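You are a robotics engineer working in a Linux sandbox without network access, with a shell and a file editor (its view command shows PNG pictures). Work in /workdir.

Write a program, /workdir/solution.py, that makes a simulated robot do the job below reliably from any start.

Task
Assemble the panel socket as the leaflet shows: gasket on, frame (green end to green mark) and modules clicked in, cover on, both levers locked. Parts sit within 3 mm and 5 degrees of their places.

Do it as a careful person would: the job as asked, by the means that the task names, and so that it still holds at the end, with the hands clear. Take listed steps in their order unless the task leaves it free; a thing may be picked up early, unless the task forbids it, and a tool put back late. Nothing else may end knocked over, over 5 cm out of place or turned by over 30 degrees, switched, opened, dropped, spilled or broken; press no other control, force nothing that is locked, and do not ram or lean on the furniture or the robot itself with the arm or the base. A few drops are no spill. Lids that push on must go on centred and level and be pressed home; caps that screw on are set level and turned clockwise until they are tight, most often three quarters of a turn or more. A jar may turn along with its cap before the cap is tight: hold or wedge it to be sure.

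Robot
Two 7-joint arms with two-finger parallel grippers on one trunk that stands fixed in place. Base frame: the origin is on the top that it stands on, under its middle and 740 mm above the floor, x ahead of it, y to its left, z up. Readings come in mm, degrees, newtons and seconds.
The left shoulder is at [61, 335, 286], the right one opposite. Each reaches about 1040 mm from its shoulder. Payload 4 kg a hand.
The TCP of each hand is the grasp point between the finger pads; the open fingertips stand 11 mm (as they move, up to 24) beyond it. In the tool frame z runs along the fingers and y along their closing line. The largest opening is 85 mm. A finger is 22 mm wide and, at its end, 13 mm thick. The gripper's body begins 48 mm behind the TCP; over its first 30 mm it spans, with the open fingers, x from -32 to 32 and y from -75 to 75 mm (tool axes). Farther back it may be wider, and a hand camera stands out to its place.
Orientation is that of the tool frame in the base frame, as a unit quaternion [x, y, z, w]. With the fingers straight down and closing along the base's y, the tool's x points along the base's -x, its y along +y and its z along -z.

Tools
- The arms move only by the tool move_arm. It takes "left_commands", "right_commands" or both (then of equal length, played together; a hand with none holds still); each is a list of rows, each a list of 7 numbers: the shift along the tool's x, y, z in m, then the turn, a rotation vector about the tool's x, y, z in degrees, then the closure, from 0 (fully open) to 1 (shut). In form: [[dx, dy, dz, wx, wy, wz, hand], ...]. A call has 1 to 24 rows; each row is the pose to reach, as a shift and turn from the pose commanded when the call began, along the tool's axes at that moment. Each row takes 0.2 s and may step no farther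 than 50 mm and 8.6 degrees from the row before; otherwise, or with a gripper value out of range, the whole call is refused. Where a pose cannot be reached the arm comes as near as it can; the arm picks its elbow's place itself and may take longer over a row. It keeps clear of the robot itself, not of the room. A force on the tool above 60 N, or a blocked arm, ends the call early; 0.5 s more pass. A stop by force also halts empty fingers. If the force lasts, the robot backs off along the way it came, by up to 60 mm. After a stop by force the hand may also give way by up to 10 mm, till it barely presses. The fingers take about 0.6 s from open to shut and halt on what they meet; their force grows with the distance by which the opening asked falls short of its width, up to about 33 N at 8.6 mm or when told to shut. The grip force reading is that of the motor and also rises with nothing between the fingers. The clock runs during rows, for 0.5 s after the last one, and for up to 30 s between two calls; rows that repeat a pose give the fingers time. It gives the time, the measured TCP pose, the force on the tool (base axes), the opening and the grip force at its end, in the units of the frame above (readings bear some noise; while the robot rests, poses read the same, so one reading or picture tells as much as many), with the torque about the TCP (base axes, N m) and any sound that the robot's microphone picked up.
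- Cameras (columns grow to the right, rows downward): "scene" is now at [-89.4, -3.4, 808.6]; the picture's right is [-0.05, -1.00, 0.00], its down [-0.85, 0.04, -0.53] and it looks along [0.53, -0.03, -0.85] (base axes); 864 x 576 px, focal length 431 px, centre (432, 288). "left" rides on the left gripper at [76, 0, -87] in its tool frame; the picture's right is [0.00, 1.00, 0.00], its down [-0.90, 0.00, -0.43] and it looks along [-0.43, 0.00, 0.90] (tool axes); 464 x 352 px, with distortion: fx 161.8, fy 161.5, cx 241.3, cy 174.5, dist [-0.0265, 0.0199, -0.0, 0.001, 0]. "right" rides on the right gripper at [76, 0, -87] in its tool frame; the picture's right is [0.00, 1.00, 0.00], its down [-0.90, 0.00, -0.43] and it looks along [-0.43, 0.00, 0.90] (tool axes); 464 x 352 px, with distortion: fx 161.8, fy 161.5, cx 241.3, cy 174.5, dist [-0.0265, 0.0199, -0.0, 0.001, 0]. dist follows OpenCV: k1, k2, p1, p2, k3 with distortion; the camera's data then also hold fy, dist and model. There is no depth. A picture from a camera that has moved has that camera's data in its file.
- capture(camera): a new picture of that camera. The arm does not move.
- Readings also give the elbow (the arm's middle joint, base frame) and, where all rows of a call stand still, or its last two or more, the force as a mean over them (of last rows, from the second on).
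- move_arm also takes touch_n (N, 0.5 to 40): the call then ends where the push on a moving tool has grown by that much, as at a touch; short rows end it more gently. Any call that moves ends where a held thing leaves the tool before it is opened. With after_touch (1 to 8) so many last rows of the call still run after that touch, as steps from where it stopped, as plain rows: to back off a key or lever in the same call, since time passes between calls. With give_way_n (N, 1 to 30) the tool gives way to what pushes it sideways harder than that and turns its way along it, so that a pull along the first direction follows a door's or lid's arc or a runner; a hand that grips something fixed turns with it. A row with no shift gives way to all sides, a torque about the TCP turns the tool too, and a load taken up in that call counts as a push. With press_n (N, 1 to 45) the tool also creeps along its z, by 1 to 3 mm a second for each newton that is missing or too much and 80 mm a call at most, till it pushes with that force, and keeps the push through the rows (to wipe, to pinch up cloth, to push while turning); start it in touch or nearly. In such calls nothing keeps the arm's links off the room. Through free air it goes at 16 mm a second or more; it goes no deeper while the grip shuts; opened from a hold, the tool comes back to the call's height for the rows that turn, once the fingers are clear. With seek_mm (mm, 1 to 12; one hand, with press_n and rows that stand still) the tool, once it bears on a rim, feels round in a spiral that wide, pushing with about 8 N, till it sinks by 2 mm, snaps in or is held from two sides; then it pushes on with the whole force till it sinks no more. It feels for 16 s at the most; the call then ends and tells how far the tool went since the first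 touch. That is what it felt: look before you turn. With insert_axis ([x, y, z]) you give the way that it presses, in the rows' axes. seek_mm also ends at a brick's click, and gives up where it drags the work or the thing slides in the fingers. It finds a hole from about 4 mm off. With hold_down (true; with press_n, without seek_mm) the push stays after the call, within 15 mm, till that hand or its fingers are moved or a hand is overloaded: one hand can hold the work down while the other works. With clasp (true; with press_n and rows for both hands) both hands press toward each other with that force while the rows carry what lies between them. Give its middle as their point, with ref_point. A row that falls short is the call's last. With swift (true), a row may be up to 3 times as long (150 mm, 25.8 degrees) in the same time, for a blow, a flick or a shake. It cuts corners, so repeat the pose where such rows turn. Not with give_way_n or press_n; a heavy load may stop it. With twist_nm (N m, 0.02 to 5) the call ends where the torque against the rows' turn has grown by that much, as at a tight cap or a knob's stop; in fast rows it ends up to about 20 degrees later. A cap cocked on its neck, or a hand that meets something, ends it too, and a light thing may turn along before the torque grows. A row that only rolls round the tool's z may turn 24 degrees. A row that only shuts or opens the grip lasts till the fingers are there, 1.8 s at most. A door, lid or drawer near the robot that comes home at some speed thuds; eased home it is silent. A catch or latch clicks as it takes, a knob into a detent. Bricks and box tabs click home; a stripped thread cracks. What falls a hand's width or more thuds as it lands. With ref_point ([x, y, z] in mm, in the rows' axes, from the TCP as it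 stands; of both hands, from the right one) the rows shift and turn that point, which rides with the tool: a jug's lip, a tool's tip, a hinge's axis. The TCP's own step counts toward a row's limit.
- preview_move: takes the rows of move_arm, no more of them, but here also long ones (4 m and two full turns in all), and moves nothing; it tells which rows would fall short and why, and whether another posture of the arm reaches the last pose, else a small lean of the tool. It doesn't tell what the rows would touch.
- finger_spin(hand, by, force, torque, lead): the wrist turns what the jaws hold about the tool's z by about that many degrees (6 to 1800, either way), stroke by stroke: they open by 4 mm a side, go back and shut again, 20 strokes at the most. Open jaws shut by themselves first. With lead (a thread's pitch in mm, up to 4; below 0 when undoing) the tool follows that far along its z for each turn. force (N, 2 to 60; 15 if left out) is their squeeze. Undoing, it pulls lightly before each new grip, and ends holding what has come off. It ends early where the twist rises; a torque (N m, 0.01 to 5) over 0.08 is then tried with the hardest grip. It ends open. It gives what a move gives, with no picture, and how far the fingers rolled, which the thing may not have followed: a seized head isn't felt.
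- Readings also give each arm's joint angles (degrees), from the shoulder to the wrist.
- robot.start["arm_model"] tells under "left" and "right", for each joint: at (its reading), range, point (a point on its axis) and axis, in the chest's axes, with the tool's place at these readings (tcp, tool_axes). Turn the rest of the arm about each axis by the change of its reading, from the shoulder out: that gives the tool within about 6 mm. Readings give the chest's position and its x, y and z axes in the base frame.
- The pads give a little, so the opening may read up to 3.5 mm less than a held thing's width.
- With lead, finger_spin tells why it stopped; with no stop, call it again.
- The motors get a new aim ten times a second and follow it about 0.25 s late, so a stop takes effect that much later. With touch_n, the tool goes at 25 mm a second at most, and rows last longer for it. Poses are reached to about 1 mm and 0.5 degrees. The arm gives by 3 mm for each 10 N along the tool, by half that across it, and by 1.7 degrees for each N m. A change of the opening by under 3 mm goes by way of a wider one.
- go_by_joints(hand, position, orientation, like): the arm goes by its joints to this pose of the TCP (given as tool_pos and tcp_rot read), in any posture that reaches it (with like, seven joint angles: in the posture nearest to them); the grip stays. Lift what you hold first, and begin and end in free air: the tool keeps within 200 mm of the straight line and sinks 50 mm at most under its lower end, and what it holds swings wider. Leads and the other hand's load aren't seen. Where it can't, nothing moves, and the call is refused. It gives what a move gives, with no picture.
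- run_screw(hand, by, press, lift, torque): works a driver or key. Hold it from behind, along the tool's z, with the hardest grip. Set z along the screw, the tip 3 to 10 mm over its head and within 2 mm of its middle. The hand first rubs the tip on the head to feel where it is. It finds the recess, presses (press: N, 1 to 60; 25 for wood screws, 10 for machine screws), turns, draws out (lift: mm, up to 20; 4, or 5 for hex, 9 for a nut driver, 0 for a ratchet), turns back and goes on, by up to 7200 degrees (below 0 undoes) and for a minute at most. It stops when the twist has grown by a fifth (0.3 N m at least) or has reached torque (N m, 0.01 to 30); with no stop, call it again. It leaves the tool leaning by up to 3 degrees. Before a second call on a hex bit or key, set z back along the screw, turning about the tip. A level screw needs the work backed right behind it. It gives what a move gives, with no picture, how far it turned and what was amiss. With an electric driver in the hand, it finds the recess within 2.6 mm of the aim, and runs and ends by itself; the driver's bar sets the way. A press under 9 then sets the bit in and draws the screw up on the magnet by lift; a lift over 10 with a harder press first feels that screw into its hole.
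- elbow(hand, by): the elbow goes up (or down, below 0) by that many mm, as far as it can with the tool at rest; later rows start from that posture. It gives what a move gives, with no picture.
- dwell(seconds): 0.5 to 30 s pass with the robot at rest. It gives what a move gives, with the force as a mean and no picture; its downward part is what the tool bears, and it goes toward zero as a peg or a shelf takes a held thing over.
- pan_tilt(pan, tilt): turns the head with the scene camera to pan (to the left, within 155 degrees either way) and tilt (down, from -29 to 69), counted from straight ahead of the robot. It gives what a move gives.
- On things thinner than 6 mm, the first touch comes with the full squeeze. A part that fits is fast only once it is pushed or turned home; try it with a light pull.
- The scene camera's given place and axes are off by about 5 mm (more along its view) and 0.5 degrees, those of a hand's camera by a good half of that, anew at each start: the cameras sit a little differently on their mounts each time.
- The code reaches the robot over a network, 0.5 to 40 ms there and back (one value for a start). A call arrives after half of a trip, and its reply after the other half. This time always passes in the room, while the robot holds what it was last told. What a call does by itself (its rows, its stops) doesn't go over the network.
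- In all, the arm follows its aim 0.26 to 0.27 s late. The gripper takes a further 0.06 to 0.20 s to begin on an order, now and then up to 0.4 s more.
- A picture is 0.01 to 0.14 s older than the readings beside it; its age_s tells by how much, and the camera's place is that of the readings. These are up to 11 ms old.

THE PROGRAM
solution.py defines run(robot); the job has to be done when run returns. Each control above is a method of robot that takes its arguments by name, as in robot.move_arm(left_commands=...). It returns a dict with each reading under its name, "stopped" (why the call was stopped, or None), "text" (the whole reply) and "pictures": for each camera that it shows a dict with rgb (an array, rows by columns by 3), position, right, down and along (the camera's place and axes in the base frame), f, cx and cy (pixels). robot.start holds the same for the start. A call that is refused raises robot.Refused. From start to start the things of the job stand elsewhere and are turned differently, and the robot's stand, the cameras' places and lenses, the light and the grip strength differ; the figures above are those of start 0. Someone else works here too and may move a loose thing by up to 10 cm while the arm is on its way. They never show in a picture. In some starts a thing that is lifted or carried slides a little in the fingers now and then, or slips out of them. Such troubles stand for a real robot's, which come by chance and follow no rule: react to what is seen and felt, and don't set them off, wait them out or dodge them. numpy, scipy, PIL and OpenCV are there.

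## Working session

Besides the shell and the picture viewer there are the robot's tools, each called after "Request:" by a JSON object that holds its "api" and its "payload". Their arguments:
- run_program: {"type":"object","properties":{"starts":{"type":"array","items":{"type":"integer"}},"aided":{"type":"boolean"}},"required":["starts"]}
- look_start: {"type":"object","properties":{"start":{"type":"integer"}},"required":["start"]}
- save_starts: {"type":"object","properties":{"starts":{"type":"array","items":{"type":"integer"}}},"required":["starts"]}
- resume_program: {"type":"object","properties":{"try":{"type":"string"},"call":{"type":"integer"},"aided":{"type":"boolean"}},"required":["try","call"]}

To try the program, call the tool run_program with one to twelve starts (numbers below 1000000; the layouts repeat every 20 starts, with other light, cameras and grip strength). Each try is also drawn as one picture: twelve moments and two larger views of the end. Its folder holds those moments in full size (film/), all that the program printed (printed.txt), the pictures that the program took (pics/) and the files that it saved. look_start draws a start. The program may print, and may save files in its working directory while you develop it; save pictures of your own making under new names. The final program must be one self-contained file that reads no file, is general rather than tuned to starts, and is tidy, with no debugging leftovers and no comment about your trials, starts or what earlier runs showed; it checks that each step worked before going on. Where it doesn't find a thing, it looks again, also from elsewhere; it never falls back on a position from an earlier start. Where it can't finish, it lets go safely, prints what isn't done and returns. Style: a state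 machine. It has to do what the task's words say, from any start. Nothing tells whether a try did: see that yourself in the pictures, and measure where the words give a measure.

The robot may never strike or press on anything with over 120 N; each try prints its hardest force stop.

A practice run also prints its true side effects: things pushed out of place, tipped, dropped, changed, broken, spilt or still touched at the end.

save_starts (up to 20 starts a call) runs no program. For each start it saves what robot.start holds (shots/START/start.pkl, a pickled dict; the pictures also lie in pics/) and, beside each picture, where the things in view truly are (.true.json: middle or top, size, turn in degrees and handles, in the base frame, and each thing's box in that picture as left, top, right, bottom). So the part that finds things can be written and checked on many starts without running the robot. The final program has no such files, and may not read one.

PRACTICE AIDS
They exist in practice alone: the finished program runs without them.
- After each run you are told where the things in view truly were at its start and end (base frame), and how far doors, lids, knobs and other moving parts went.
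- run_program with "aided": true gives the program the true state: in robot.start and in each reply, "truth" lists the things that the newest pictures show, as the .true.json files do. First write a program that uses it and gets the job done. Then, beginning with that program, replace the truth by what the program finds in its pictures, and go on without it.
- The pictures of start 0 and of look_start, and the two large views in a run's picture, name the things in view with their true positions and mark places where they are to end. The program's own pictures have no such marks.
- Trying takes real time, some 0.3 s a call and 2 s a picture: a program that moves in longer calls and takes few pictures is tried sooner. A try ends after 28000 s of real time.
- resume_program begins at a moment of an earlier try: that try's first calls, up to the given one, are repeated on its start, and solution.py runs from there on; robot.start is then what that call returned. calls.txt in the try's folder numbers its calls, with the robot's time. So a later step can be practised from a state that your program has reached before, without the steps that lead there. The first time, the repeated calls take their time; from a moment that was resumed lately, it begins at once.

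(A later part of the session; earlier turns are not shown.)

```bash
cd /workdir && cat src/c_vision.py
```

```text
# ======================================================================== pictures

NOMINAL_MOUNT = shift(76.3, 0, -86.4) @ turn(-25.54 * Y) @ turn(90 * Z)

COLOURS = {  # ranges of hue, saturation and brightness
    "orange": ((12, 34), (0.45, 1), (0.55, 2)),
    "yellow": ((44, 64), (0.45, 1), (0.6, 2)),
    "green": ((95, 155), (0.35, 1), (0.2, 2)),
    "blue": ((200, 222), (0.42, 1), (0.78, 2)),
    "navy": ((210, 235), (0.35, 1), (0.25, 0.72)),
    "purple": ((252, 290), (0.28, 1), (0.45, 2)),
    "white": ((0, 360), (0, 0.16), (0.9, 2)),
    "grey": ((0, 360), (0, 0.14), (0.62, 0.9)),
    "metal": ((0, 360), (0, 0.16), (0.5, 2)),
    "slate": ((0, 360), (0, 0.2), (0.38, 0.64)),
    "black": ((0, 360), (0, 1), (0, 0.5)),
}


def ramp(values, low, high):
    return np.clip((values - low) / (high - low), 0, 1)


def band(values, low, high, fade):
    return ramp(values, low - fade, low) * ramp(-values, -high - fade, -high)


class View:
    """A picture with its camera. A hand camera's pose follows from the tool's pose and its mount."""

    def __init__(self, picture, arm=None):
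        self.rgb = picture["rgb"].astype(np.float32)
        self.focal = np.array([picture["f"], picture.get("fy", picture["f"])])
        self.centre = np.array([picture["cx"], picture["cy"]])
        self.lens = picture.get("dist", np.zeros(5))
        self.maps = {}
        self.arm = arm
        if arm:
            self.tool = arm.pose
            self.hand = Body(gripper_solids(arm.width)[:10], self.tool)
        else:
            self.hand = None
            self.placed = shift(picture["position"])
            axes = np.column_stack([picture["right"], picture["down"], picture["along"]])
            self.placed[:3, :3] = Rotation.from_matrix(axes).as_matrix()

    @property
    def camera(self):
        return self.tool @ self.arm.mount if self.arm else self.placed

    def project(self, points):
        """Pixel coordinates (column, row); what lies outside the lens's field lands far off the picture."""
        local = apply(inverse(self.camera), points)
        depth = np.maximum(local[..., 2], 1.0)
        x, y = np.clip(local[..., 0] / depth, -3, 3), np.clip(local[..., 1] / depth, -3, 3)
        k1, k2, p1, p2, k3 = self.lens
        r2 = np.minimum(x * x + y * y, 4.0)
        scale = np.where(local[..., 2] > 1, 1 + r2 * (k1 + r2 * (k2 + r2 * k3)), 1e3)
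        bent = np.stack([x * scale + 2 * p1 * x * y + p2 * (r2 + 2 * x * x),
                         y * scale + p1 * (r2 + 2 * y * y) + 2 * p2 * x * y], axis=-1)
        return bent * self.focal + self.centre - 0.5

    def inside(self, pixels, border=3):
        limit = np.array(self.rgb.shape[1::-1]) - 1 - border
        return ((pixels > border) & (pixels < limit)).all(axis=-1)

    def shows(self, points, others):
        """Which points lie in the picture with neither the hand nor another thing in front."""
        eye = self.camera[:3, 3]
        shown = self.inside(self.project(points))
        for body in [*others, *([self.hand] if self.hand else [])]:
            shown &= ~body.hides(points, eye, 0.8)
        return shown

    @cached_property
    def open(self):
        """1 where the picture shows the room, 0 on the hand and at the border."""
        mask = np.zeros(self.rgb.shape[:2], np.float32)
        mask[2:-2, 2:-2] = 1
        for solid in self.hand.solids if self.hand else []:
            outline = np.clip(self.project(apply(self.tool, corners(solid))), -999, 999)
            cv2.fillConvexPoly(mask, cv2.convexHull(outline.astype(np.int32)), 0)
        return cv2.erode(mask, np.ones((5, 5)))

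    @cached_property
    def tones(self):
        """Hue, saturation and brightness, with the table counted as white."""
        pixels = self.rgb[::3, ::3][self.open[::3, ::3] > 0]
        pale = pixels[np.ptp(pixels, axis=1) < 0.25 * pixels.max(axis=1)]
        table = np.median(pale[pale.sum(axis=1) >= np.percentile(pale.sum(axis=1), 40)], axis=0)
        smooth = cv2.GaussianBlur(self.rgb, (0, 0), 0.7)
        hue, saturation, brightness = cv2.split(cv2.cvtColor(smooth / table, cv2.COLOR_RGB2HSV))
        glare = 0.13 * ramp(table.min(), 236, 252) * (smooth.max(axis=2) < 252)
        return hue, saturation, brightness * (1 - glare)

    @cached_property
    def grain(self):
        """The strength (up to 1) and the doubled angle of the edge at each pixel, as a vector."""
        smooth = cv2.GaussianBlur(self.rgb, (0, 0), 0.7)
        dx, dy = cv2.Sobel(smooth, -1, 1, 0) / 8, cv2.Sobel(smooth, -1, 0, 1) / 8
        energy = (dx * dx + dy * dy).mean(axis=2)
        level = energy + 0.3 * cv2.dilate(energy, np.ones((5, 5))) + 5
        return np.dstack([(dx * dx - dy * dy).mean(axis=2), 2 * (dx * dy).mean(axis=2)]) / level[..., None]

    @cached_property
    def busy(self):
        """How much edges of several directions meet round each pixel, from 0 to 1."""
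        strength = cv2.GaussianBlur(np.linalg.norm(self.grain, axis=2), (0, 0), 6)
        mixed = strength - np.linalg.norm(cv2.GaussianBlur(self.grain, (0, 0), 6), axis=2)
        return ramp(mixed, 0.02, 0.25)

    def edge_map(self, blur):
        if blur not in self.maps:
            self.maps[blur] = cv2.GaussianBlur(self.grain, (0, 0), blur) * np.hypot(1, blur * 0.8)
        return self.maps[blur]

    def paint(self, colour):
        """How much each pixel is of the named colour, from 0 to 1."""
        if colour not in self.maps:
            hue, saturation, brightness = self.tones
            if colour == "print":
                share = ramp(cv2.GaussianBlur(np.linalg.norm(self.grain, axis=2), (0, 0), 4), 0.1, 0.3)
            elif colour == "ink":
                share = ramp(-cv2.GaussianBlur(brightness, (0, 0), 1.5), -0.85, -0.65) * self.paint("print")
            elif colour == "barred":
                share = ramp(cv2.GaussianBlur(self.paint("black"), (0, 0), 3), 0.1, 0.35) * self.paint("print")
            else:
                hues, saturations, brightnesses = COLOURS[colour]
                share = band(hue, *hues, 8) * band(saturation, *saturations, 0.1) * band(brightness, *brightnesses, 0.1)
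            self.maps[colour] = share.astype(np.float32)
        return self.maps[colour]

    def edges_of(self, shape, pose, others):
        """The edge points that show: their indices, places, pixels and inward normals in the picture."""
        eye = self.camera[:3, 3]
        facing = np.einsum("nfk,nk->nf", shape.faces, unit(apply(inverse(pose), eye) - shape.point))
        outline = (facing.max(axis=1) > 0.03) & (facing.min(axis=1) < 0.03)
        crease = (facing.min(axis=1) > 0.12) & ~shape.outline_only
        index = np.flatnonzero(outline | crease)
        points = apply(pose, shape.point[index])
        keep = self.shows(points, others) & ~Body(shape.solids, pose).hides(points, eye, -0.6)
        index, points = index[keep], points[keep]
        pixels = self.project(points)
        run = self.project(points + shape.along[index] @ pose[:3, :3].T) - pixels
        normals = unit(run[:, ::-1] * [1, -1])
        inward = self.project(points + shape.inward[index] @ pose[:3, :3].T) - pixels
        normals *= np.where((inward * normals).sum(axis=1) < 0, -1, 1)[:, None]
        return index, points, pixels, normals

    def find_edges(self, pixels, normals, contrast, reach):
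        """For each pixel, the offset along its normal of the likeliest edge nearby, and that edge's strength."""
        steps = np.arange(-reach - 1, reach + 1.01, 0.25)
        lines = pixels[:, None] + steps[:, None] * normals[:, None]
        sideways = normals[:, None, ::-1] * [1, -1]
        profile = np.mean([sample(self.rgb, lines + k * sideways) for k in (-1, 0, 1)], axis=0)
        change = profile[:, 6:] - profile[:, :-6]
        steps = steps[3:-3]
        slope = np.linalg.norm(change, axis=2)
        peak = (slope[:, 1:-1] >= slope[:, :-2]) & (slope[:, 1:-1] > slope[:, 2:])
        peak &= change[:, 1:-1].sum(axis=2) * contrast[:, None] >= 0
        strength = np.where(peak, slope[:, 1:-1], 0)
        best = np.argmax(np.sqrt(strength) * np.exp(-(steps[1:-1] / reach) ** 2), axis=1)
        rows = np.arange(len(best))
        before, top, after = (slope[rows, best + k] for k in range(3))
        between = np.clip(0.5 * (before - after) / (before - 2 * top + after - 1e-6), -1, 1)
        return steps[best + 1] + 0.25 * between, strength[rows, best]

    def slopes(self, points, normals):
        """How many pixels each point moves along its normal for a millimetre along each base axis."""
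        pixels = self.project(points)
        return np.column_stack([((self.project(points + 0.1 * axis) - pixels) * normals).sum(axis=1) * 10
                                for axis in (X, Y, Z)])


def sample(image, pixels):
    """Bilinear values of an image at a 2D array of pixel coordinates."""
    return cv2.remap(image, pixels.astype(np.float32), None, cv2.INTER_LINEAR, borderMode=cv2.BORDER_REPLICATE)


# ======================================================================== fitting shapes to pictures

FREE = np.array([20, 20, 20, 20, 20, 20.0])
LEVEL = np.array([20, 20, 0.05, 0.02, 0.02, 20])
MOUNT_SPREAD = np.array([3, 3, 5, 0.4, 0.4, 0.4])


@dataclass
class Fit:
    pose: np.ndarray
    support: float
    enclosure: float


def fit_shape(shape, pose, views, spread=FREE, others=(), reaches=(4, 3, 2, 2, 1.5), prior=None, axes=np.eye(3),
              calibrate=None):
    """Moves the shape till its edges lie on those in the pictures.

    spread is how far (mm, degrees, in the given axes) it is expected to be from the prior pose. With
    calibrate, that arm's camera mount is fitted as well. support is the share of edge points that were
    met, and enclosure tells whether these lie on several sides of the shape.
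    """
    prior = pose if prior is None else prior
    stiffness = np.zeros((12, 12))
    stiffness[:3, :3] = stiffness[3:6, 3:6] = axes.T
    stiffness[:6] /= spread[:, None]
    stiffness[6:, 6:] = np.diag(1 / MOUNT_SPREAD)
    for reach in reaches:
        middle = apply(pose, shape.middle)
        rows, offsets, strengths, sides = [], [], [], []
        for view in views:
            index, points, pixels, normals = view.edges_of(shape, pose, others)
            if len(index) == 0:
                continue
            offset, strength = view.find_edges(pixels, normals, shape.contrast[index], reach)
            slopes = view.slopes(points, normals)
            row = np.zeros((len(index), 12))
            row[:, :3], row[:, 3:6] = slopes, np.radians(np.cross(points - middle, slopes))
            if calibrate and view.arm is calibrate:
                camera = view.camera
                row[:, 6:9] = -slopes @ camera[:3, :3]
                row[:, 9:] = -np.radians(np.cross(points - camera[:3, 3], slopes)) @ camera[:3, :3]
            rows.append(row)
            offsets.append(offset)
            strengths.append(strength)
            sides.append(unit(slopes * [1, 1, 0]))
        if not rows:
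            return Fit(pose, 0.0, 0.0)
        rows, offsets = np.vstack(rows), np.concatenate(offsets)
        trust = np.clip((np.concatenate(strengths) - 4) / 12, 0, 1)
        drift = np.zeros(12)
        drift[:6] = [*(middle - apply(prior, shape.middle)), *rotvec_between(prior, pose)]
        if calibrate:
            moved = inverse(NOMINAL_MOUNT) @ calibrate.mount
            drift[6:] = [*moved[:3, 3], *rotvec_between(np.eye(4), moved)]
        step = np.zeros(12)
        for scale in (reach / 2, reach / 3, reach / 4, reach / 4):
            weights = 0.5 * trust / (1 + ((offsets - rows @ step) / scale) ** 2)
            step = np.linalg.solve(rows.T @ (weights[:, None] * rows) + stiffness.T @ stiffness,
                                   rows.T @ (weights * offsets) - stiffness.T @ stiffness @ drift)
        pose = shift(step[:3]) @ turn_about(middle, step[3:6]) @ pose
        if calibrate:
            calibrate.mount = calibrate.mount @ shift(step[6:9]) @ turn(step[9:])
    met = trust * np.exp(-((offsets - rows @ step) / 0.9) ** 2)
    level = [axis for axis in pose[:3, :3].T if abs(axis[2]) < abs(pose[2, :3]).max()]
    on_side = np.maximum(np.vstack(sides) @ np.transpose([*level, *np.negative(level)]) - 0.4, 0)
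    by_side = np.sort(met @ on_side / (on_side.sum(axis=0) + 1))
    return Fit(pose, float(met.mean()), float(min(1, by_side[1] / 0.45)))
```

```bash
cd /workdir && cat src/d_finding.py
```

```text
# ======================================================================== finding things

@dataclass(eq=False)
class Kind:
    """A sort of thing: how it looks, and how it may rest."""
    name: str
    shape: Shape
    colour: str
    grid: float  # the step of the search for it
    rests: tuple = (np.eye(4),)  # its poses on the table
    loose: bool = False
    rolls: tuple = (0,)  # how it may lean on something else
    repeat: tuple = ()  # the shift after which its pattern looks nearly the same
    grip_span: float = 0.27  # how far off its middle it may be gripped, as a share of its length
    full_turn: float = 180.0

    @property
    def is_module(self):
        return self.shape in (MODULE, SIGNAL_MODULE)

    def turns(self):
        return np.arange(0, self.full_turn, min(180 * self.grid / self.shape.size, 22.5))


@dataclass(eq=False)
class Thing:
    kind: Kind
    pose: np.ndarray
    rating: float = 1.0
    fitted: bool = False

    @property
    def body(self):
        return Body(self.kind.shape.solids, self.pose)

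    @property
    def middle(self):
        return apply(self.pose, self.kind.shape.middle)


def best_of(things):
    return max(things, key=lambda thing: thing.rating)


def resting(shape, rotvec=(0, 0, 0), height=0.0):
    """The shape turned about its middle and set down at that height over the origin."""
    pose = turn(rotvec) @ shift(-shape.middle)
    return shift(0, 0, height - Body(shape.solids, pose).lowest()) @ pose


def levelled(shape, pose, floor=0.0):
    """The pose, tipped about the shape's middle onto its lowest face and set down at that height."""
    up = max([*pose[:3, :3].T, *-pose[:3, :3].T], key=lambda axis: axis[2])
    pose = turn_about(apply(pose, shape.middle), unit(np.cross(up, Z)) * np.degrees(np.arccos(min(up[2], 1)))) @ pose
    return shift(0, 0, floor - Body(shape.solids, pose).lowest()) @ pose


def turned_over(part, step):
    """The part's pose, turned about its x by each multiple of the step, with its underside at the same height."""
    shape = part.kind.shape
    ways = [part.pose @ turn_about(shape.middle, angle * X) for angle in range(0, 360, step)]
    return [shift(0, 0, part.body.lowest() - Body(shape.solids, way).lowest()) @ way for way in ways]


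def rate(kind, poses, views, others, blur):
    """For each pose, how well the pictures show the kind's colour and how well its edges, from 0 to 1."""
    shape, turns, origins = kind.shape, poses[:, :3, :3], poses[:, :3, 3]
    pick = slice(None, None, len(shape.point) // 64 + 1)
    upward = np.maximum(turns[:, 2] @ shape.swatch_face.T - 0.3, 0)
    used = upward.any(axis=0)
    colours = shape.swatch_colour[used]
    swatches, points, ahead = (local @ turns.transpose(0, 2, 1) + origins[:, None] for local in
                               (shape.swatch[used], shape.point[pick], (shape.point + shape.along)[pick]))
    tops = (swatches * upward[:, used, None]).sum(axis=1) / (upward.sum(axis=1)[:, None] + 1e-9)
    sums = np.zeros((4, len(poses)))
    for view in views:
        seen = view.shows(tops, others)
        if not seen.any():
            continue
        eye = np.einsum("hji,hj->hi", turns[seen], view.camera[:3, 3] - origins[seen])
        sight = unit(eye - shape.middle)
        worth = (200 / np.linalg.norm(eye, axis=1)[:, None]) ** 2
        pixels = view.project(swatches[seen])
        weight = worth * sample(view.open, pixels) * upward[seen][:, used]
        weight *= np.maximum(sight @ shape.swatch_face[used].T, 0)
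        share = sum(sample(view.paint(name or kind.colour), pixels) * (colours == name) for name in set(colours))
        sums[:2, seen] += (weight * share).sum(axis=1), weight.sum(axis=1)
        facing = [eye @ face.T > (face * shape.point[pick]).sum(axis=1) for face in shape.faces[pick].transpose(1, 0, 2)]
        pixels = view.project(points[seen])
        run = view.project(ahead[seen]) - pixels
        dx, dy = run[..., 0], run[..., 1]
        length = np.hypot(dx, dy) + 1e-6
        grain = sample(view.edge_map(blur), pixels)
        answer = (grain[..., 0] * (dy * dy - dx * dx) - grain[..., 1] * 2 * dx * dy) / length ** 2
        shown = (facing[0] ^ facing[1]) + 0.5 * (facing[0] & facing[1] & ~shape.outline_only[pick])
        weight = worth * sample(view.open, pixels) * shown * length / length.max(axis=1, keepdims=True)
        sums[2:, seen] += (weight * answer).sum(axis=1), weight.sum(axis=1)
    return sums[0] / (sums[1] + 1e-6), np.maximum(sums[2] / (sums[3] + 1), 0)


def likelihood(kind, poses, views, others, blur):
    """How well the pictures show a thing at each of the poses. A loose part can't be sunk in the table."""
    lowest = (poses[:, 2, :3] @ corners(kind.shape.solids[0]).T).min(axis=1) + poses[:, 2, 3]
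    scores = ramp(lowest, -10, -2) if kind.loose else np.ones(len(poses))
    possible = np.flatnonzero(scores)
    for first in range(0, len(possible), 1000):
        batch = possible[first:first + 1000]
        colour, edges = rate(kind, poses[batch], views, others, blur)
        scores[batch] *= colour * (edges + 0.1)
    return scores


def varied(shape, poses, steps):
    """The poses, each shifted and turned about the shape's middle by its row of six numbers."""
    result = np.tile(np.eye(4), (len(steps), 1, 1))
    result[:, :3, :3] = Rotation.from_rotvec(steps[:, 3:], degrees=True).as_matrix() @ poses[..., :3, :3]
    result[:, :3, 3] = poses[..., :3, 3] + steps[:, :3] + (poses - result)[:, :3, :3] @ shape.middle
    return result


def blobs(kind, rest, views, others, middle, radius, count):
    """The places where the kind's colour shows best in its form, with edges round it, at the height of its top."""
    cell, shape = 3.0, kind.shape
    span = np.arange(-radius - shape.size / 2, radius + shape.size / 2, cell)
    swatches = apply(rest, shape.swatch[shape.swatch_face @ rest[2, :3] > 0.7])
    rim = apply(rest, shape.point[(shape.faces @ rest[2, :3]).max(axis=1) > 0.7])
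    rim = rim[::len(rim) // 24 + 1]
    grid = np.dstack(np.meshgrid(span + middle[0], span + middle[1], swatches[:, 2].mean()))
    sums = np.zeros((4, len(span), len(span)), np.float32)
    for view in views:
        pixels = view.project(grid)
        weight = sample(view.open, pixels) * (200 / np.linalg.norm(grid - view.camera[:3, 3], axis=2)) ** 2
        share = sample(view.paint(kind.colour), pixels)
        hit = weight * share > 0.02
        weight[hit] *= view.shows(grid[hit], others)
        busy = sample(view.busy, pixels) if kind.is_module else 1
        sharp = sample(np.linalg.norm(view.edge_map(2.5), axis=2), pixels)
        sums += weight * share * busy, weight * sharp, weight * share, weight
    reach = int(shape.size / cell) + 5
    inner, edges, outer = (np.pad(cv2.GaussianBlur(total / (sums[3] + 0.02), (0, 0), 1.2), reach) for total in sums[:3])

    def match(image, points, yaw):
        shifts = np.round(apply(turn(yaw * Z), points)[:, :2] / cell).astype(int) + reach
        return sum(image[y:y + len(span), x:x + len(span)] for x, y in shifts) / len(shifts)

    promise = np.max([match(inner, swatches, yaw) * (0.3 + match(edges, rim, yaw))
                      * (1 - 0.6 * match(outer, rim + 15 * unit(rim * [1, 1, 0]), yaw) if shape is MODULE else 1)
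                      for yaw in kind.turns()], axis=0)
    around = np.ones((int(shape.size / 4 / cell) * 2 + 3,) * 2)
    peaks = (promise >= cv2.dilate(promise, around)) & (promise > 0.03) & (np.hypot(span, span[:, None]) <= radius)
    return grid[peaks][np.argsort(-promise[peaks])[:count]] * [1, 1, 0]


def first_guesses(kind, views, others, middle, radius, count):
    """Round each blob, the likeliest poses on a coarse grid of places and turns; the best ones first."""
    steps = [shift(x * kind.grid, y * kind.grid, 0) for x in range(-2, 3) for y in range(-2, 3) if abs(x * y) < 4]
    guesses = []
    for rest in kind.rests:
        pattern = np.array([step @ turn(yaw * Z) for step in steps for yaw in kind.turns()])
        for place in blobs(kind, rest, views, others, middle, radius, 2 * count):
            scores = likelihood(kind, shift(place) @ pattern @ rest, views, others, 2.5)
            best = shift(place) @ pattern[np.argmax(scores)]
            for roll in kind.rolls:
                rolled = resting(kind.shape, roll * X, rest[2, 3]) if roll else rest
                poses = best @ np.array(steps) @ rolled
                scores = likelihood(kind, poses, views, others, 2.5)
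                guesses.append((scores.max(), poses[np.argmax(scores)]))
    guesses.sort(key=lambda guess: -guess[0])
    return [pose for score, pose in guesses[:count] if score > max(0.05, 0.4 * guesses[0][0])]


def tumbled_guesses(kind, views, others, middle, radius, count):
    """Poses of any tilt and height, drawn where the pictures agree on the kind's colour and then varied."""
    shape, random = kind.shape, np.random.default_rng(0)
    cue = "green" if shape is FRAME else ""
    cloud = random.uniform([-radius, -radius, 0], [radius, radius, 135], (500, 500, 3)) + middle * [1, 1, 0]
    sums = np.zeros((2, 500, 500), np.float32)
    for view in views:
        pixels = view.project(cloud)
        weight = sample(view.open, pixels) * [view.shows(row, others) for row in cloud]
        busy = sample(view.busy, pixels) if shape is SIGNAL_MODULE else 1
        sums += weight * busy * sample(view.paint(cue or kind.colour), pixels), weight
    odds = (sums[0] / (sums[1] + 1)).ravel().astype(float) ** 5 + 1e-12
    anchors = random.choice(shape.swatch[shape.swatch_colour == cue], 40000)
    poses = np.tile(np.eye(4), (len(anchors), 1, 1))
    poses[:, :3, :3] = Rotation.from_quat(random.normal(size=(len(anchors), 4))).as_matrix()
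    poses[:, :3, 3] = (random.choice(cloud.reshape(-1, 3), len(anchors), p=odds / odds.sum())
                       - np.einsum("nij,nj->ni", poses[:, :3, :3], anchors))
    scores = likelihood(kind, poses, views, others, 4)
    for kept, size, blur in ((300, 1, 4), (200, 0.7, 2.5), (120, 0.5, 2.5), (60, 0.3, 1.5), (40, 0.2, 1.5)):
        steps = random.normal(0, size * np.repeat([5, 200 / np.sqrt(shape.size * 10)], 3), (kept, 30, 6))
        steps[:, 0] = 0
        poses = varied(shape, np.repeat(poses[np.argsort(-scores)[:kept]], 30, axis=0), steps.reshape(-1, 6))
        scores = likelihood(kind, poses, views, others, blur)
        best = scores.reshape(kept, 30).argmax(axis=1) + 30 * np.arange(kept)
        poses, scores = poses[best], scores[best]
    guesses = []
    for pose in poses[np.argsort(-scores)]:
        outline = apply(pose, corners(shape.solids[0]))
        if all(np.linalg.norm(outline[:, None] - other, axis=2).min(axis=1).max() > 6 for _, other in guesses):
            guesses.append((pose, outline))
    return [pose for pose, _ in guesses[:count]]


def close_in(kind, pose, views, others, spread):
    """Draws poses round the given one, again and again round the best of them."""
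    random = np.random.default_rng(0)
    mean, cover = np.zeros(6), np.diag(spread ** 2)
    for blur in (2.5, 2.5, 2.5, 1.5, 1.5, 1.5, 0.8, 0.8):
        draws = random.multivariate_normal(mean, cover, 120, method="cholesky")
        order = np.argsort(-likelihood(kind, varied(kind.shape, pose, draws), views, others, blur))[:14]
        steps = draws[order] - mean
        mean, cover = draws[order].mean(axis=0), 0.25 * cover + 0.75 * steps.T @ steps / len(steps)
    return varied(kind.shape, pose, mean[None])[0]


def spill(kind, pose, views, others):
    """How much of the kind's colour shows just outside its outline."""
    shares = []
    for view in views:
        _, _, pixels, normals = view.edges_of(kind.shape, pose, others)
        outline = cv2.convexHull(view.project(apply(pose, corners(kind.shape.solids[0]))).astype(np.float32))
        beside = [point for point in pixels - 4 * normals if cv2.pointPolygonTest(outline, point, True) < -3]
        shares += list(sample(view.paint(kind.colour), np.array([beside]))[0]) if beside else []
    return float(np.mean(shares)) if shares else 0.0


def fit_thing(kind, pose, views, others, spread, **options):
    """The thing whose edges lie nearest to this pose, rated from 0 to 1."""
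    fit = fit_shape(kind.shape, pose, views, spread, others, **{"reaches": (3, 2, 2, 1.5), **options})
    colour = rate(kind, fit.pose[None], views, others, 0.8)[0][0]
    if kind.shape is MODULE:
        colour *= 1 - spill(kind, fit.pose, views, others)
    return Thing(kind, fit.pose, float(colour * fit.support * fit.enclosure))


def best_repeat(thing, views, others, spread, **options):
    """The thing, or a better fit one repeat of its pattern to either side."""
    slides = [shift(side * np.array(thing.kind.repeat)) for side in (-1, 1) if thing.kind.repeat]
    rivals = [fit_thing(thing.kind, thing.pose @ slide, views, others, spread, **options) for slide in slides]
    return best_of([thing, *rivals])


def floors_round(body, others):
    """The heights at which a body may stand: the table's, and the tops of the boxes close to it."""
    boxes = [Body(solid[None], other.pose) for other in others if other.gap(body) < 6 for solid in other.solids]
    return {0} | {round(near.highest()) for near in boxes if near.gap(body) < 6}


def refine(kind, pose, views, others):
    """The thing that the pictures show near this pose; unless they show it leaning, it stands level."""
    views = [view for view in views if view.shows(apply(pose, kind.shape.point[::7]), []).any()]

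    def best_near(start, spread):
        thing = fit_thing(kind, close_in(kind, start, views, others, spread), views, others, spread * 1.5)
        return best_repeat(thing, views, others, spread * 1.5)

    level_spread = np.array([kind.grid * 0.7] * 2 + [0.03, 0.02, 0.02, 6])
    if not kind.loose:
        return best_near(pose, level_spread)
    free = best_near(pose, np.maximum(level_spread, [0, 0, 5, 6, 6, 0]))
    propped = any(free.body.gap(body) < 3 for body in others)
    poses = [levelled(kind.shape, free.pose, floor) for floor in floors_round(free.body, others)]
    poses = [pose for pose in poses if distance(pose, free.pose) < 12 and angle_between(pose, free.pose) < 22]
    if not poses:
        return free
    level = best_of([fit_thing(kind, pose, views, others, LEVEL) for pose in poses]
                    + [best_near(pose, level_spread) for pose in poses])
    if propped:
        free = best_of([free, fit_thing(kind, level.pose, views, others, FREE / 3)])
    leans = angle_between(free.pose, levelled(kind.shape, free.pose)) > 2.5 or distance(free.pose, level.pose) > 5
    return free if leans and level.rating < (0.88 if propped else 0.6) * free.rating else level


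def find(kind, views, others, middle, radius, count=4, guesses=()):
    """What may be things of this kind round a place, the best first."""
    guesses = [*guesses, *first_guesses(kind, views, others, middle, radius, count)]
    found = []
    for thing in sorted((refine(kind, pose, views, others) for pose in guesses), key=lambda thing: -thing.rating):
        apart = all(np.linalg.norm(thing.middle - other.middle) > 14 and thing.body.gap(other.body) > -4
                    for other in found)
        if apart and all(thing.body.gap(body) > -10 for body in others):
            found.append(thing)
    return found


def find_leaflet(views, socket):
    """The leaflet stands somewhere round the socket and faces it."""
    poses = np.array([socket.pose @ turn(yaw * Z) @ shift(x, y, 0) @ LEAFLET_KIND.rests[0] for yaw in range(0, 360, 6)
                      for x in range(-160, 161, 20) for y in range(140, 341, 20)])
    scores = likelihood(LEAFLET_KIND, poses, views, [], 2.5)
    return best_of(refine(LEAFLET_KIND, pose, views, []) for pose in poses[np.argsort(-scores)[:4]])


def patch_of(thing, points, face, views, others):
    """For each picture that shows it well, the pixels of a patch on one of the thing's faces."""
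    points, face = apply(thing.pose, points), thing.pose[:3, :3] @ face
    return [(view, view.project(points)[None]) for view in views
            if unit(view.camera[:3, 3] - points.mean(axis=0)) @ face > 0.4 and view.shows(points, others).all()]


def holes_on(part, views, others):
    """How spotted the face is that the part's pose takes for its top; None where no picture shows it."""
    span = part.kind.shape.span
    long, short = (X, Y) if span[0] > span[1] else (Y, X)
    steps = np.linspace(-0.385, 0.385, int(long @ span * 0.8))
    points = [span * (step * long + side * short + Z) for step in steps for side in np.linspace(-0.24, 0.24, 5)]
    trend = np.vander(steps, 3)
    spots = []
    for view, pixels in patch_of(part, points, Z, views, others):
        lines = sample(view.rgb, pixels).reshape(len(steps), -1)
        rest = lines - trend @ np.linalg.lstsq(trend, lines, rcond=None)[0]
        spots.append(rest.reshape(-1, 3).std(axis=0).max() / lines.reshape(-1, 3).mean(axis=0).max())
    return max(spots, default=None)


def green_at(pose, views, others):
    """How green the +x end of a frame at this pose is."""
    points = apply(pose, [(x, y, z) for x in (52, 56) for y in (-3, 0, 3) for z in (14, 18, 22)])
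    shares = []
    for view in views:
        pixels = view.project(points)[view.shows(points, others)]
        shares += list(sample(view.paint("green"), pixels[None])[0]) if len(pixels) else []
    return float(np.mean(shares)) if shares else 0.0


def lever_reach(end, view):
    """How far out a lever's bar stands against the table, seen from over the cover's end."""
    xs = np.arange(70, 96, 0.25)
    points = apply(end, [[(x, y, LOCKED_BAR[2]) for x in xs] for y in range(-20, 21, 5)])
    return xs[np.argmax(np.gradient(sample(view.rgb, view.project(points)).mean(axis=(0, 2))))]


def marked_kind(socket, slot_x, views):
    """The kind of module whose colour the plate shows beside a slot; None where no picture shows it."""
    points = [(slot_x + x, MARK_Y + y, MARK_Z) for x in (-3, 0, 3) for y in (-3, 0, 3)]
    patches = patch_of(socket, points, Z, views, [Body(SOCKET.solids[2:], socket.pose)])
    return max(MODULE_KINDS, key=lambda kind: sum(
        sample(view.paint(kind.colour), pixels).mean() for view, pixels in patches)) if patches else None


SOCKET_KIND = Kind("socket", SOCKET, "navy", 10, full_turn=360)
LEAFLET_KIND = Kind("leaflet", LEAFLET, "ink", 20, (shift(0, 0, 4.3) @ turn(60 * X),), repeat=(LEAFLET_COLUMN, 0, 0))
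BOARD_KIND = Kind("board", BOARD, "yellow", 12)
STAND_KIND = Kind("stand", STAND, "slate", 12)
GASKET_KIND = Kind("gasket", GASKET, "black", 6, (shift(0, 0, 9),), loose=True, grip_span=0.19)
FRAME_KIND = Kind("frame", FRAME, "barred", 6, (shift(0, 0, 4),), loose=True, rolls=(0, -20, 20),
                  repeat=(17.5, 0, 0), grip_span=0.38)
COVER_KIND = Kind("cover", COVER, "grey", 7, (shift(0, 0, 4),), loose=True, rolls=(0, -16, 16),
                  grip_span=0.19)
MODULE_RESTS = (np.eye(4), resting(MODULE, 90 * Y))
MODULE_KINDS = [Kind(colour + " module", MODULE, colour, 5, MODULE_RESTS, loose=True)
                for colour in ("orange", "yellow", "blue", "purple")]
MODULE_KINDS += [Kind("white module", SIGNAL_MODULE, "white", 5, MODULE_RESTS, loose=True, repeat=(0, HOLE_PITCH, 0))]
```

```bash
cd /workdir && cat src/e_arm.py src/f_cell.py
```

```text
# ======================================================================== arms

FULL_OPENING = 85.0
DOWN = turn(180 * Y)
UPPER_ARM, FOREARM, WRIST_TO_TCP = 421.0, 314.0, 310.0
NEAREST_WRIST, FARTHEST_WRIST = 262.0, 700.0


class Trouble(Exception):
    """A step didn't work."""


def heading_of(tool):
    """The yaw of a hand that points more or less down; at zero its camera is on the robot's side."""
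    r = (tool @ DOWN)[:3, :3]
    return float(np.degrees(np.arctan2(r[1, 0] - r[0, 1], r[0, 0] + r[1, 1])))


def in_steps(start, waypoints, step=40.0):
    """The poses along straight lines through the waypoints, as close together as the rows of a move."""
    poses = []
    for end in waypoints:
        count = int(max(distance(start, end) / step, angle_between(start, end) / 8.0)) + 1
        poses += [blend(start, end, k / count) for k in range(1, count + 1)]
        start = end
    return poses


class Arm:
    """One arm: its readings, the pose it was last told to take, and its camera's mount."""

    def __init__(self, robot, side):
        self.robot, self.side = robot, side
        self.sign = 1 if side == "left" else -1
        self.mount = NOMINAL_MOUNT
        self.shoulder = np.array([60.0, self.sign * 330.0, robot.start["chest position"][2]])
        self.home = flat(*self.shoulder[:2], 380, self.sign * 65) @ flat(400, 0, 0, self.sign * 90) @ DOWN
        self.heard_snap = False
        self.bumps = 0
        self.read(robot.start)
        self.aim = self.pose
        self.opening = min(self.width, FULL_OPENING)

    def read(self, reply):
        self.pose = pose_of(reply[self.side + "_tool_pos"], Rotation.from_quat(reply[self.side + "_tcp_rot"]))
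        self.width = reply[self.side + "_width"]
        self.force = np.array(reply.get(self.side + "_mean force", reply[self.side + "_force"]))
        self.heard_snap |= "snap" in str(reply.get("heard"))
        return reply

    def rest(self):
        return self.read(self.robot.dwell(seconds=0.5))

    def picture(self):
        self.rest()
        return View(self.robot.capture(camera=self.side)["pictures"][self.side], self)

    def commands(self, poses):
        """The rows for these poses. Their rotation vectors go on past half a turn instead of flipping."""
        closure = float(np.clip(1 - self.opening / FULL_OPENING, 0, 1))
        rows, last = [], np.zeros(3)
        for pose in poses:
            step = inverse(self.aim) @ pose
            rotvec = rotvec_between(np.eye(4), step)
            last = min((rotvec + whole * unit(rotvec) for whole in (0, -360, 360)),
                       key=lambda way: np.linalg.norm(way - last))
            rows.append([*map(float, step[:3, 3] / 1000), *map(float, last), closure])
        return {self.side + "_commands": rows}

    def move(self, *waypoints, opening=None, step=40.0, hold=0, **options):
        """Goes through the waypoints in straight lines. Tells whether it got through without a stop."""
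        self.opening = self.opening if opening is None else opening
        poses = in_steps(self.aim, waypoints or [self.aim], step)
        poses += poses[-1:] * hold
        for first in range(0, len(poses), 24):
            batch = poses[first:first + 24]
            reply = self.read(self.robot.move_arm(**self.commands(batch), **options))
            self.aim = pose_of(batch[-1][:3, 3], Rotation.from_matrix(batch[-1][:3, :3]))
            if reply["stopped"] or distance(self.aim, self.pose) > 15:
                self.bumps += "passed its limit" in str(reply["stopped"])
                self.aim = self.pose
                return False
        return True

    def travel(self, poses, opening):
        """A move through free air, where the readings tell truly what pose the arm has been told to take."""
        if not self.move(*poses, opening=opening, hold=1):
            raise Trouble(f"the {self.side} arm was stopped on its way")
        if distance(self.aim, self.pose) > 2.5 or angle_between(self.aim, self.pose) > 1.2:
            self.aim = self.pose
            self.move(poses[-1], hold=1)

    def can_follow(self, path, then=()):
        """Asks the robot whether the arm can go along the path from where it is, and on through a few more poses."""
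        poses = path[::-(len(path) // (24 - len(then)) + 1)][::-1] + list(then)
        reply = self.robot.preview_move(**self.commands(poses))
        return self.side + " hand would fall short" not in reply

    def settle(self, target, tolerance=0.6, tries=6):
        """Works the tool onto the target by its readings, against the friction in the joints."""
        for attempt in range(tries):
            error = target[:3, 3] - self.pose[:3, 3]
            if np.linalg.norm(error * [1, 1, 0.5]) < tolerance and angle_between(self.pose, target) < 0.5:
                return
            gain = 0.9 if attempt == 0 else 0.6
            nudge = turn_about(self.aim[:3, 3], 0.6 * rotvec_between(self.pose, target))
            self.move(shift(gain * error) @ nudge @ self.aim, hold=1, touch_n=10)

    def seek(self, force):
        """Presses straight down, feeling round for a way in."""
        self.move(press_n=force, seek_mm=4, insert_axis=(-self.aim[2, :3]).tolist())
        self.aim = self.pose

    def unfold(self):
        """Brings the arm into its plain posture, elbow up, at a high place out of the way."""
        self.read(self.robot.go_by_joints(
            hand=self.side, position=self.home[:3, 3].tolist(),
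            orientation=Rotation.from_matrix(self.home[:3, :3]).as_quat().tolist(),
            like=[-65.0, 10.0, 0.0, 80.0, 0.0, 90.0, 90.0]))
        self.aim = self.home

    def to_wrist(self, pose):
        return apply(pose, -WRIST_TO_TCP * Z) - self.shoulder

    def azimuth(self, pose):
        dx, dy, _ = self.to_wrist(pose)
        return float(np.degrees(np.arctan2(dy, dx)))

    def winding(self, pose):
        """The hand's heading against the arm's own, counted from the middle of the last joint's range."""
        return (heading_of(pose) - self.azimuth(pose)) % 360 - 180

    def strain(self, pose):
        """How awkward the pose is for this arm in its plain posture: 0 at ease, above 1 out of reach."""
        line = self.to_wrist(pose)
        length = np.linalg.norm(line)
        along = min((FOREARM ** 2 - UPPER_ARM ** 2 + length ** 2) / (2 * length * FOREARM), 1)
        forearm = along * unit(line) - np.sqrt(1 - min(along ** 2, 1)) * unit(Z - unit(line)[2] * unit(line))
        bend = np.degrees(np.arccos(np.clip(forearm @ pose[:3, 2], -1, 1)))
        return float(max(0, (length - FARTHEST_WRIST) / 80 + 1, (NEAREST_WRIST - np.linalg.norm(line[:2])) / 60 + 1,
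                         (bend - 90) / 20, (abs(self.winding(pose)) - 100) / 55, (abs(self.azimuth(pose)) - 90) / 30))

    def within_reach(self, pose):
        """The pose, shifted toward or away from the shoulder as far as its reach calls for."""
        line = self.to_wrist(pose)
        radius = np.linalg.norm(line[:2])
        limit = np.sqrt(max(FARTHEST_WRIST ** 2 - line[2] ** 2, NEAREST_WRIST ** 2))
        return shift(*line[:2] * (np.clip(radius, NEAREST_WRIST, limit) / radius - 1), 0) @ pose

    def sweep(self, start, end):
        """Poses from start to end, turning the hand the way that the last joint allows."""
        headings = np.array([heading_of(start), heading_of(end)])
        wanted = self.winding(end) - self.winding(start) + self.azimuth(end) - self.azimuth(start)
        headings[1] += 360 * round((wanted - headings[1] + headings[0]) / 360)
        first, last = (turn_about(pose[:3, 3], -heading * Z) @ pose for pose, heading in zip((start, end), headings))
        turning = abs(headings[1] - headings[0]) + angle_between(first, last)
        poses = []
        for share in np.linspace(0, 1, int(max(distance(start, end) / 38, turning / 7.9)) + 2):
            pose = blend(first, last, share)
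            poses.append(self.within_reach(turn_about(pose[:3, 3], np.interp(share, [0, 1], headings) * Z) @ pose))
        return poses


# ======================================================================== the work cell

TALLEST_THING, TALLEST_PART, TALLEST_FALLEN_PART = 275.0, 60.0, 140.0


class Cell:
    """What is known of the table, and the arms' ways over it. One arm works while the other waits at its home."""

    def __init__(self, robot):
        self.arms = [Arm(robot, side) for side in ("left", "right")]
        self.things = []
        self.held = None  # a Thing whose pose is in the tool frame
        self.failed = []  # poses of the tool at which a grasp has failed
        self.floor = TALLEST_THING  # below this height there may be things that aren't known yet

    def bodies(self, *without):
        return [ROBOT] + [thing.body for thing in self.things if thing not in without]

    def room(self, tool, width, bodies):
        """The narrowest gap round the hand at this pose, and round what it holds."""
        moving = [Body(gripper_solids(width), tool)]
        moving += [Body(self.held.kind.shape.solids, tool @ self.held.pose)] if self.held else []
        return min(min([mover.lowest() - self.floor] + [mover.gap(body) for body in bodies]) for mover in moving)

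    def route(self, target, opening):
        """The lowest clear way of the working arm to the target: up, across and down. None where there is none."""
        arm, bodies = self.arm, self.bodies()
        tall = [thing.body for thing in self.things if thing.kind is LEAFLET_KIND]
        widths = [arm.width] if self.held else [arm.width, opening]
        for height in (70, 95, 120, 155, 200, 250, 320):
            up, over = (shift(0, 0, max(0, height - self.floor - self.room(pose, min(widths), []))) @ pose
                        for pose in (arm.aim, target))
            across = arm.sweep(up, over)
            upright = in_steps(arm.aim, across[:1])[:-1] + in_steps(across[-1], [target])
            berths = (across, bodies, 10), (across[1:-1], tall, 35), (upright, bodies, 0)
            if all(self.room(pose, max(widths), near) > berth for poses, near, berth in berths for pose in poses):
                return in_steps(arm.aim, [across[0], *across, across[-1], target])
        return None

    def use(self, arm):
        if arm is not self.arm:
            self.park()
            self.arm = arm

    def park(self):
        if distance(self.arm.aim, self.arm.home) > 20 and not self.go(self.arm.home, FULL_OPENING):
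            raise Trouble(f"the {self.arm.side} arm has no way to its home")

    def go(self, target, opening, then=()):
        """Takes the working arm to the target, if it can get there and on through the poses that follow."""
        path = self.route(target, opening)
        if not path or not self.arm.can_follow(path, then):
            return False
        self.arm.travel(path, opening)
        return True

    def effort(self, arm, pose):
        """What it costs to bring an arm to a pose."""
        turning = abs(arm.winding(pose) - arm.winding(arm.aim)) / 250
        failures = sum(distance(pose, failed) < 12 and abs(pose[:3, 1] @ failed[:3, 1]) > 0.98 for failed in self.failed)
        return arm.strain(pose) ** 2 + turning + 0.7 * (arm is not self.arm) + 1.5 * failures

    def reach(self, options, opening):
        """Goes to the cheapest of the options (cost, arm, pose) that can be reached, and gives its pose or None."""
        options = sorted(((cost + self.effort(arm, pose), arm, pose) for cost, arm, pose in options
                          if arm.strain(pose) < 1), key=lambda option: option[0])
        clear = (option for option in options if self.room(option[2], opening, self.bodies()) > 8)
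        for _, arm, pose in itertools.islice(clear, 10):
            self.use(arm)
            if self.go(pose, opening):
                return pose
        return None

    def look(self, target, height, sideways=(0,), headings=range(0, 360, 30), arms=None, fault=lambda eye: 0):
        """A list with a picture of a point, or an empty one. fault gives a cost for each place of the camera."""
        options = []
        for arm in arms or self.arms:
            level_axis = np.cross(Z, unit((target - arm.shoulder) * [1, 1, 0]))
            for lean, heading, side in itertools.product(range(-36, 37, 12), headings, sideways):
                pose = (shift(target) @ turn(lean * level_axis) @ turn(heading * Z)
                        @ shift(76 - 0.17 * height, side, height - 86) @ DOWN)
                if arm.strain(pose) < 1:
                    options.append((abs(lean) / 20 + fault((pose @ arm.mount)[:3, 3]), arm, pose))
        return [] if self.reach(options, FULL_OPENING) is None else [self.arm.picture()]

    def look_round(self, thing, height=170, count=2):
        """Pictures of a thing, from places apart where the least of it is hidden."""
        points = apply(thing.pose, corners(thing.kind.shape.solids[0]))
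        others = [body for body in self.bodies(thing) if body.gap(thing.body) < 120]
        aside = height * count / (count + 6)
        views = []

        def fault(eye):
            hidden = sum(body.hides(points, eye, -1.5).mean() for body in others)
            alike = sum(max(0, 1 - np.linalg.norm(eye - view.camera[:3, 3]) / (height / 2)) for view in views)
            return 3 * hidden + 4 * alike

        for _ in range(count):
            views += self.look(thing.middle, height, (-aside, aside), fault=fault)
        return views

    def look_at_face(self, thing, face):
        """A picture of a thing, obliquely from the side to which one of its faces is turned."""
        points = thing.middle + (abs(face @ thing.pose[:3, :3]) @ thing.kind.shape.span / 2 + 3) * face + [-4 * Z, 4 * Z]
        others = self.bodies(thing)

        def fault(eye):
            hidden = sum(body.hides(points, eye, 1).mean() for body in others)
            return 4 * hidden + 12 * max(0, 0.62 - unit(eye - thing.middle) @ face)

        return self.look(thing.middle, 170, (-130, 130), fault=fault)
```

```bash
cd /workdir && cat src/g_planning.py
```

```text
# ======================================================================== planning grasps

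LEANS = range(-60, 61, 15)
PAD = np.array([(x, 0, -z) for x in np.arange(-10, 11, 2) for z in np.arange(0.5, 30)], float)
PAD_CELL_AREA = 2.0
RELEASE_MARGIN = 8.0
HOVER = 26.0


@dataclass(eq=False)
class Step:
    """A part's place. The heights are those of its underside over that place."""
    kind: Kind
    seat: np.ndarray
    clear: float  # where it is clear of all that is fitted before it
    entry: float  # where it meets the rim that guides it
    release: float  # where it is let go
    depth: float  # how far the fingers reach down its sides
    top: float = 0.0  # where it is pressed home, if it is

    def seats(self):
        return [self.seat] if self.kind is FRAME_KIND else [self.seat, self.seat @ turn(180 * Z)]

    def guides(self, pose):
        """Tells whether a part at this pose has entered its guide."""
        x, y, z = apply(inverse(self.seat), pose[:3, 3])
        return np.hypot(x, y) < 3 and z < self.entry - 3 and min(angle_between(seat, pose) for seat in self.seats()) < 8


def steps_for(socket, module_kinds):
    """The leaflet's steps, up to the levers."""
    modules = [Step(kind, socket @ shift(x, 0, 67), 42, 19, 12.5, 11, top=34) for kind, x in zip(module_kinds, SLOT_X)]
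    return [Step(GASKET_KIND, socket @ shift(0, 0, SHOULDER_Z), 30, 13, 3, 7),
            Step(FRAME_KIND, socket @ shift(0, 0, 64), 28, 11, 0, 8, top=FRAME_HEIGHT),
            *modules,
            Step(COVER_KIND, socket @ shift(0, 0, 67), 46, 8, 0, 22, top=41)]


@dataclass
class Grasp:
    tool: np.ndarray  # in the part's frame
    width: float
    least_width: float  # what the width may come to if the part turns
    depth: float
    cost: float


@dataclass
class Pick:
    """How a grasp takes a part from where it lies."""
    opening: float
    slide: np.ndarray  # the shift that frees the part before it is lifted
    cost: float


@dataclass
class Plan:
    arm: Arm
    grasp: Grasp
    pick: Pick
    goal: np.ndarray  # the part's pose when it is let go
    cost: float

    def way_in(self, part):
        """The tool's poses over the part and at it."""
        tool = part.pose @ self.grasp.tool
        return [tool @ shift(0, 0, -self.grasp.depth - HOVER), tool]


def grasps_on(part, depths, twisted):
    """All grasps from above on two opposite sides of a part, with enough of the pads on it.

    Twisted ones take a module askew or by two corners. It may turn as they close, so they only serve to move it.
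    """
    shape = part.kind.shape
    level = np.argmax(abs(part.pose[2, :3]))
    down, height = -np.sign(part.pose[2, level]) * np.eye(3)[level], shape.span[level]
    for normal in np.delete(np.eye(3), level, axis=0):
        across, length = normal @ shape.span, abs(np.cross(normal, down)) @ shape.span
        diagonal = np.degrees(np.arctan2(length, across))
        twists = (0, -min(diagonal, 27), min(diagonal, 27)) if twisted else (0,)
        for twist, side in itertools.product(twists, (1, -1)) if across < 60 else ():
            closing = apply(turn(twist * down), side * normal)
            top = shift(shape.middle - down * height / 2)
            top[:3, :3] = np.column_stack([np.cross(closing, down), closing, down])
            width = abs(closing) @ shape.span
            face, worth = (8, 2) if abs(twist) == diagonal else (length, 1)
            for depth, lean in itertools.product({min(depth, part.body.lowest() + height - 1.5) for depth in depths}, LEANS):
                tips = shift(0, 0, depth - 11 * abs(np.sin(np.radians(lean)))) @ turn(lean * Y)
                pad = apply(tips, PAD)
                pad = pad[(pad[:, 2] > 0) & (pad[:, 2] < height)]
                for offset in part.kind.grip_span * length * np.linspace(-1, 1, 5) if len(pad) else ():
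                    sideways = offset - pad[:, 0].mean()
                    area = worth * PAD_CELL_AREA * np.sum(abs(pad[:, 0] + sideways) < face / 2)
                    cost = abs(lean) / 30 + 2.5 * abs(offset) / length + max(0, 2 - area / 80) + 2 * bool(twist)
                    if area > 70:
                        tool = top @ shift(sideways * X) @ tips @ shift(0, 0, -fingertip_reach(width))
                        yield Grasp(tool, width, min(across, length) if twist else across, depth, cost)


def tightness(gap):
    """The cost of passing this close to something."""
    return max(0, 4 - gap) / 3 + max(0, 1 - gap) * 2


def pick_with(grasp, part, bodies):
    """The opening and the way out for a grasp, or None where the neighbours leave no room for it."""
    tool = part.pose @ grasp.tool
    closed = Body(gripper_solids(grasp.width), tool)
    gaps = [closed.gap(body) for body in bodies]
    if min(gaps) < 0 or Body(gripper_solids(grasp.least_width), tool).lowest() < 0.5:
        return None
    bodies = [ROBOT] + [body for body, gap in zip(bodies, gaps) if min(gap, part.body.gap(body)) < 45]

    def room_round(width, pose):
        hand = Body(gripper_solids(width), pose)
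        return min(hand.gap(body) for body in bodies)

    def way_in(margin):
        backs = np.linspace(0, grasp.depth + HOVER, 4)
        return min(room_round(grasp.width + 2 * margin, tool @ shift(0, 0, -back)) for back in backs)

    def way_out(slide):
        for share in (0.5, 1) if slide.any() else ():
            moved = Body(part.body.solids, shift(share * slide + 2 * Z) @ part.pose)
            if any(moved.gap(body) < min(0, part.body.gap(body)) for body in bodies):
                return -np.inf
        lifts = [shift(slide + height * Z) for height in (6, 14, 24, 36, 50)]
        return min(min(room_round(grasp.width, lift @ tool),
                       *(Body(part.body.solids, lift @ part.pose).gap(body) + 1 - min(0, part.body.gap(body))
                         for body in bodies)) for lift in lifts)

    cost, margin = min((tightness(way_in(margin)) + (8 - margin) / 6, margin) for margin in (8, 5.5, 3.5))
    slides = [np.zeros(3)] + [apply(turn(yaw * Z), reach * X) for reach in (8, 16, 26) for yaw in range(0, 360, 45)]
    best = (np.inf, None)
    for slide in slides if cost < 4.5 else ():
        if np.linalg.norm(slide) / 16 < best[0]:
            best = min(best, (np.linalg.norm(slide) / 16 + tightness(way_out(slide)), slide), key=lambda way: way[0])
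    return Pick(grasp.width + 2 * margin, best[1], cost + best[0]) if best[0] < 6 else None


def plans_for(part, cell, grasps, goals_of):
    """The best ways to bring a part to one of the goals (cost, pose) that goals_of gives for a grasp."""
    bodies = cell.bodies(part)
    options = [(grasp.cost + cell.effort(arm, part.pose @ grasp.tool), grasp, arm)
               for grasp in grasps for arm in cell.arms if arm.strain(part.pose @ grasp.tool) < 1]
    plans = []
    for cost, grasp, arm in sorted(options, key=lambda option: option[0]):
        if sum(plan.cost < cost + 0.3 for plan in plans) >= 6:
            break
        pick = pick_with(grasp, part, bodies)
        goals = sorted(((extra + arm.strain(goal @ grasp.tool) ** 2, goal) for extra, goal in (goals_of(grasp) if pick else ())
                        if arm.strain(shift(0, 0, 40) @ goal @ grasp.tool) < 1), key=lambda goal: goal[0])
        for extra, goal in goals[:12]:
            if all(cell.room(goal @ grasp.tool, grasp.width + margin, bodies) > 0.5 for margin in (0, RELEASE_MARGIN)):
                plans.append(Plan(arm, grasp, pick, goal, cost + extra + pick.cost))
                break
    return sorted(plans, key=lambda plan: plan.cost)


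def fitting_plans(part, step, cell):
    """The ways to bring an upright part straight to its place."""
    goals = [(0, shift(0, 0, step.release) @ seat) for seat in step.seats()]
    grasps = grasps_on(part, (step.depth, step.depth + 4), twisted=False) if part.pose[2, 2] > 0.7 else []
    return plans_for(part, cell, grasps, lambda grasp: goals)


def free_spots(part, cell, socket):
    """Spots of bare table on the leaflet's side of the socket, as (cost, place)."""
    bodies, reach = cell.bodies(part), part.kind.shape.size
    spots = []
    for x, y in itertools.product(range(-300, 301, 25), range(0, 226, 25)):
        place = socket.pose @ shift(x, y, 0)
        room = min(Body(np.array([box(reach, reach, (0, 120))]), place).gap(body) for body in bodies)
        ease = min(arm.strain(shift(0, 0, 50) @ place @ turn(yaw * Z) @ DOWN) for arm in cell.arms for yaw in (0, 120, 240))
        spots.append((max(0, 60 - room) / 15 + np.hypot(x, y) / 400 + 2 * ease ** 2, place[:3, 3]))
    best = []
    for cost, place in sorted(spots, key=lambda spot: spot[0]):
        if all(np.linalg.norm(place - other) > 70 for _, other in best):
            best.append((cost, place))
    return best[:3]


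def standings(part, tool, spots):
    """Poses (cost, pose) at which a part, held by a tool with this pose in its frame, can be set down.

    It may be turned a quarter turn about the closing line, the more upright the better.
    """
    shape, goals = part.kind.shape, []
    closing = tool[:3, 1]
    for quarter in (0, -90, 90) if part.kind is not GASKET_KIND and abs(closing).max() > 0.99 else (0,):
        pose = levelled(shape, part.pose @ turn(quarter * closing))
        pose = shift(-apply(pose, shape.middle) * [1, 1, 0]) @ pose
        if (pose @ tool)[2, 2] < -0.45:
            turns_left = 1 - pose[2, 2] + (0 if part.kind.is_module else abs(pose[2, 1]))
            goals += [(cost + 5 * turns_left, flat(*place, yaw) @ pose)
                      for cost, place in spots for yaw in range(0, 360, 45)]
    return goals


def moving_plans(part, cell, socket):
    """The ways to bring a part to a free spot."""
    spots = free_spots(part, cell, socket)
    depths = (7,) if part.kind is GASKET_KIND else (10, 15, 22, 30)
    grasps = grasps_on(part, depths, twisted=part.kind.is_module)
    return plans_for(part, cell, grasps, lambda grasp: standings(part, grasp.tool, spots))
```

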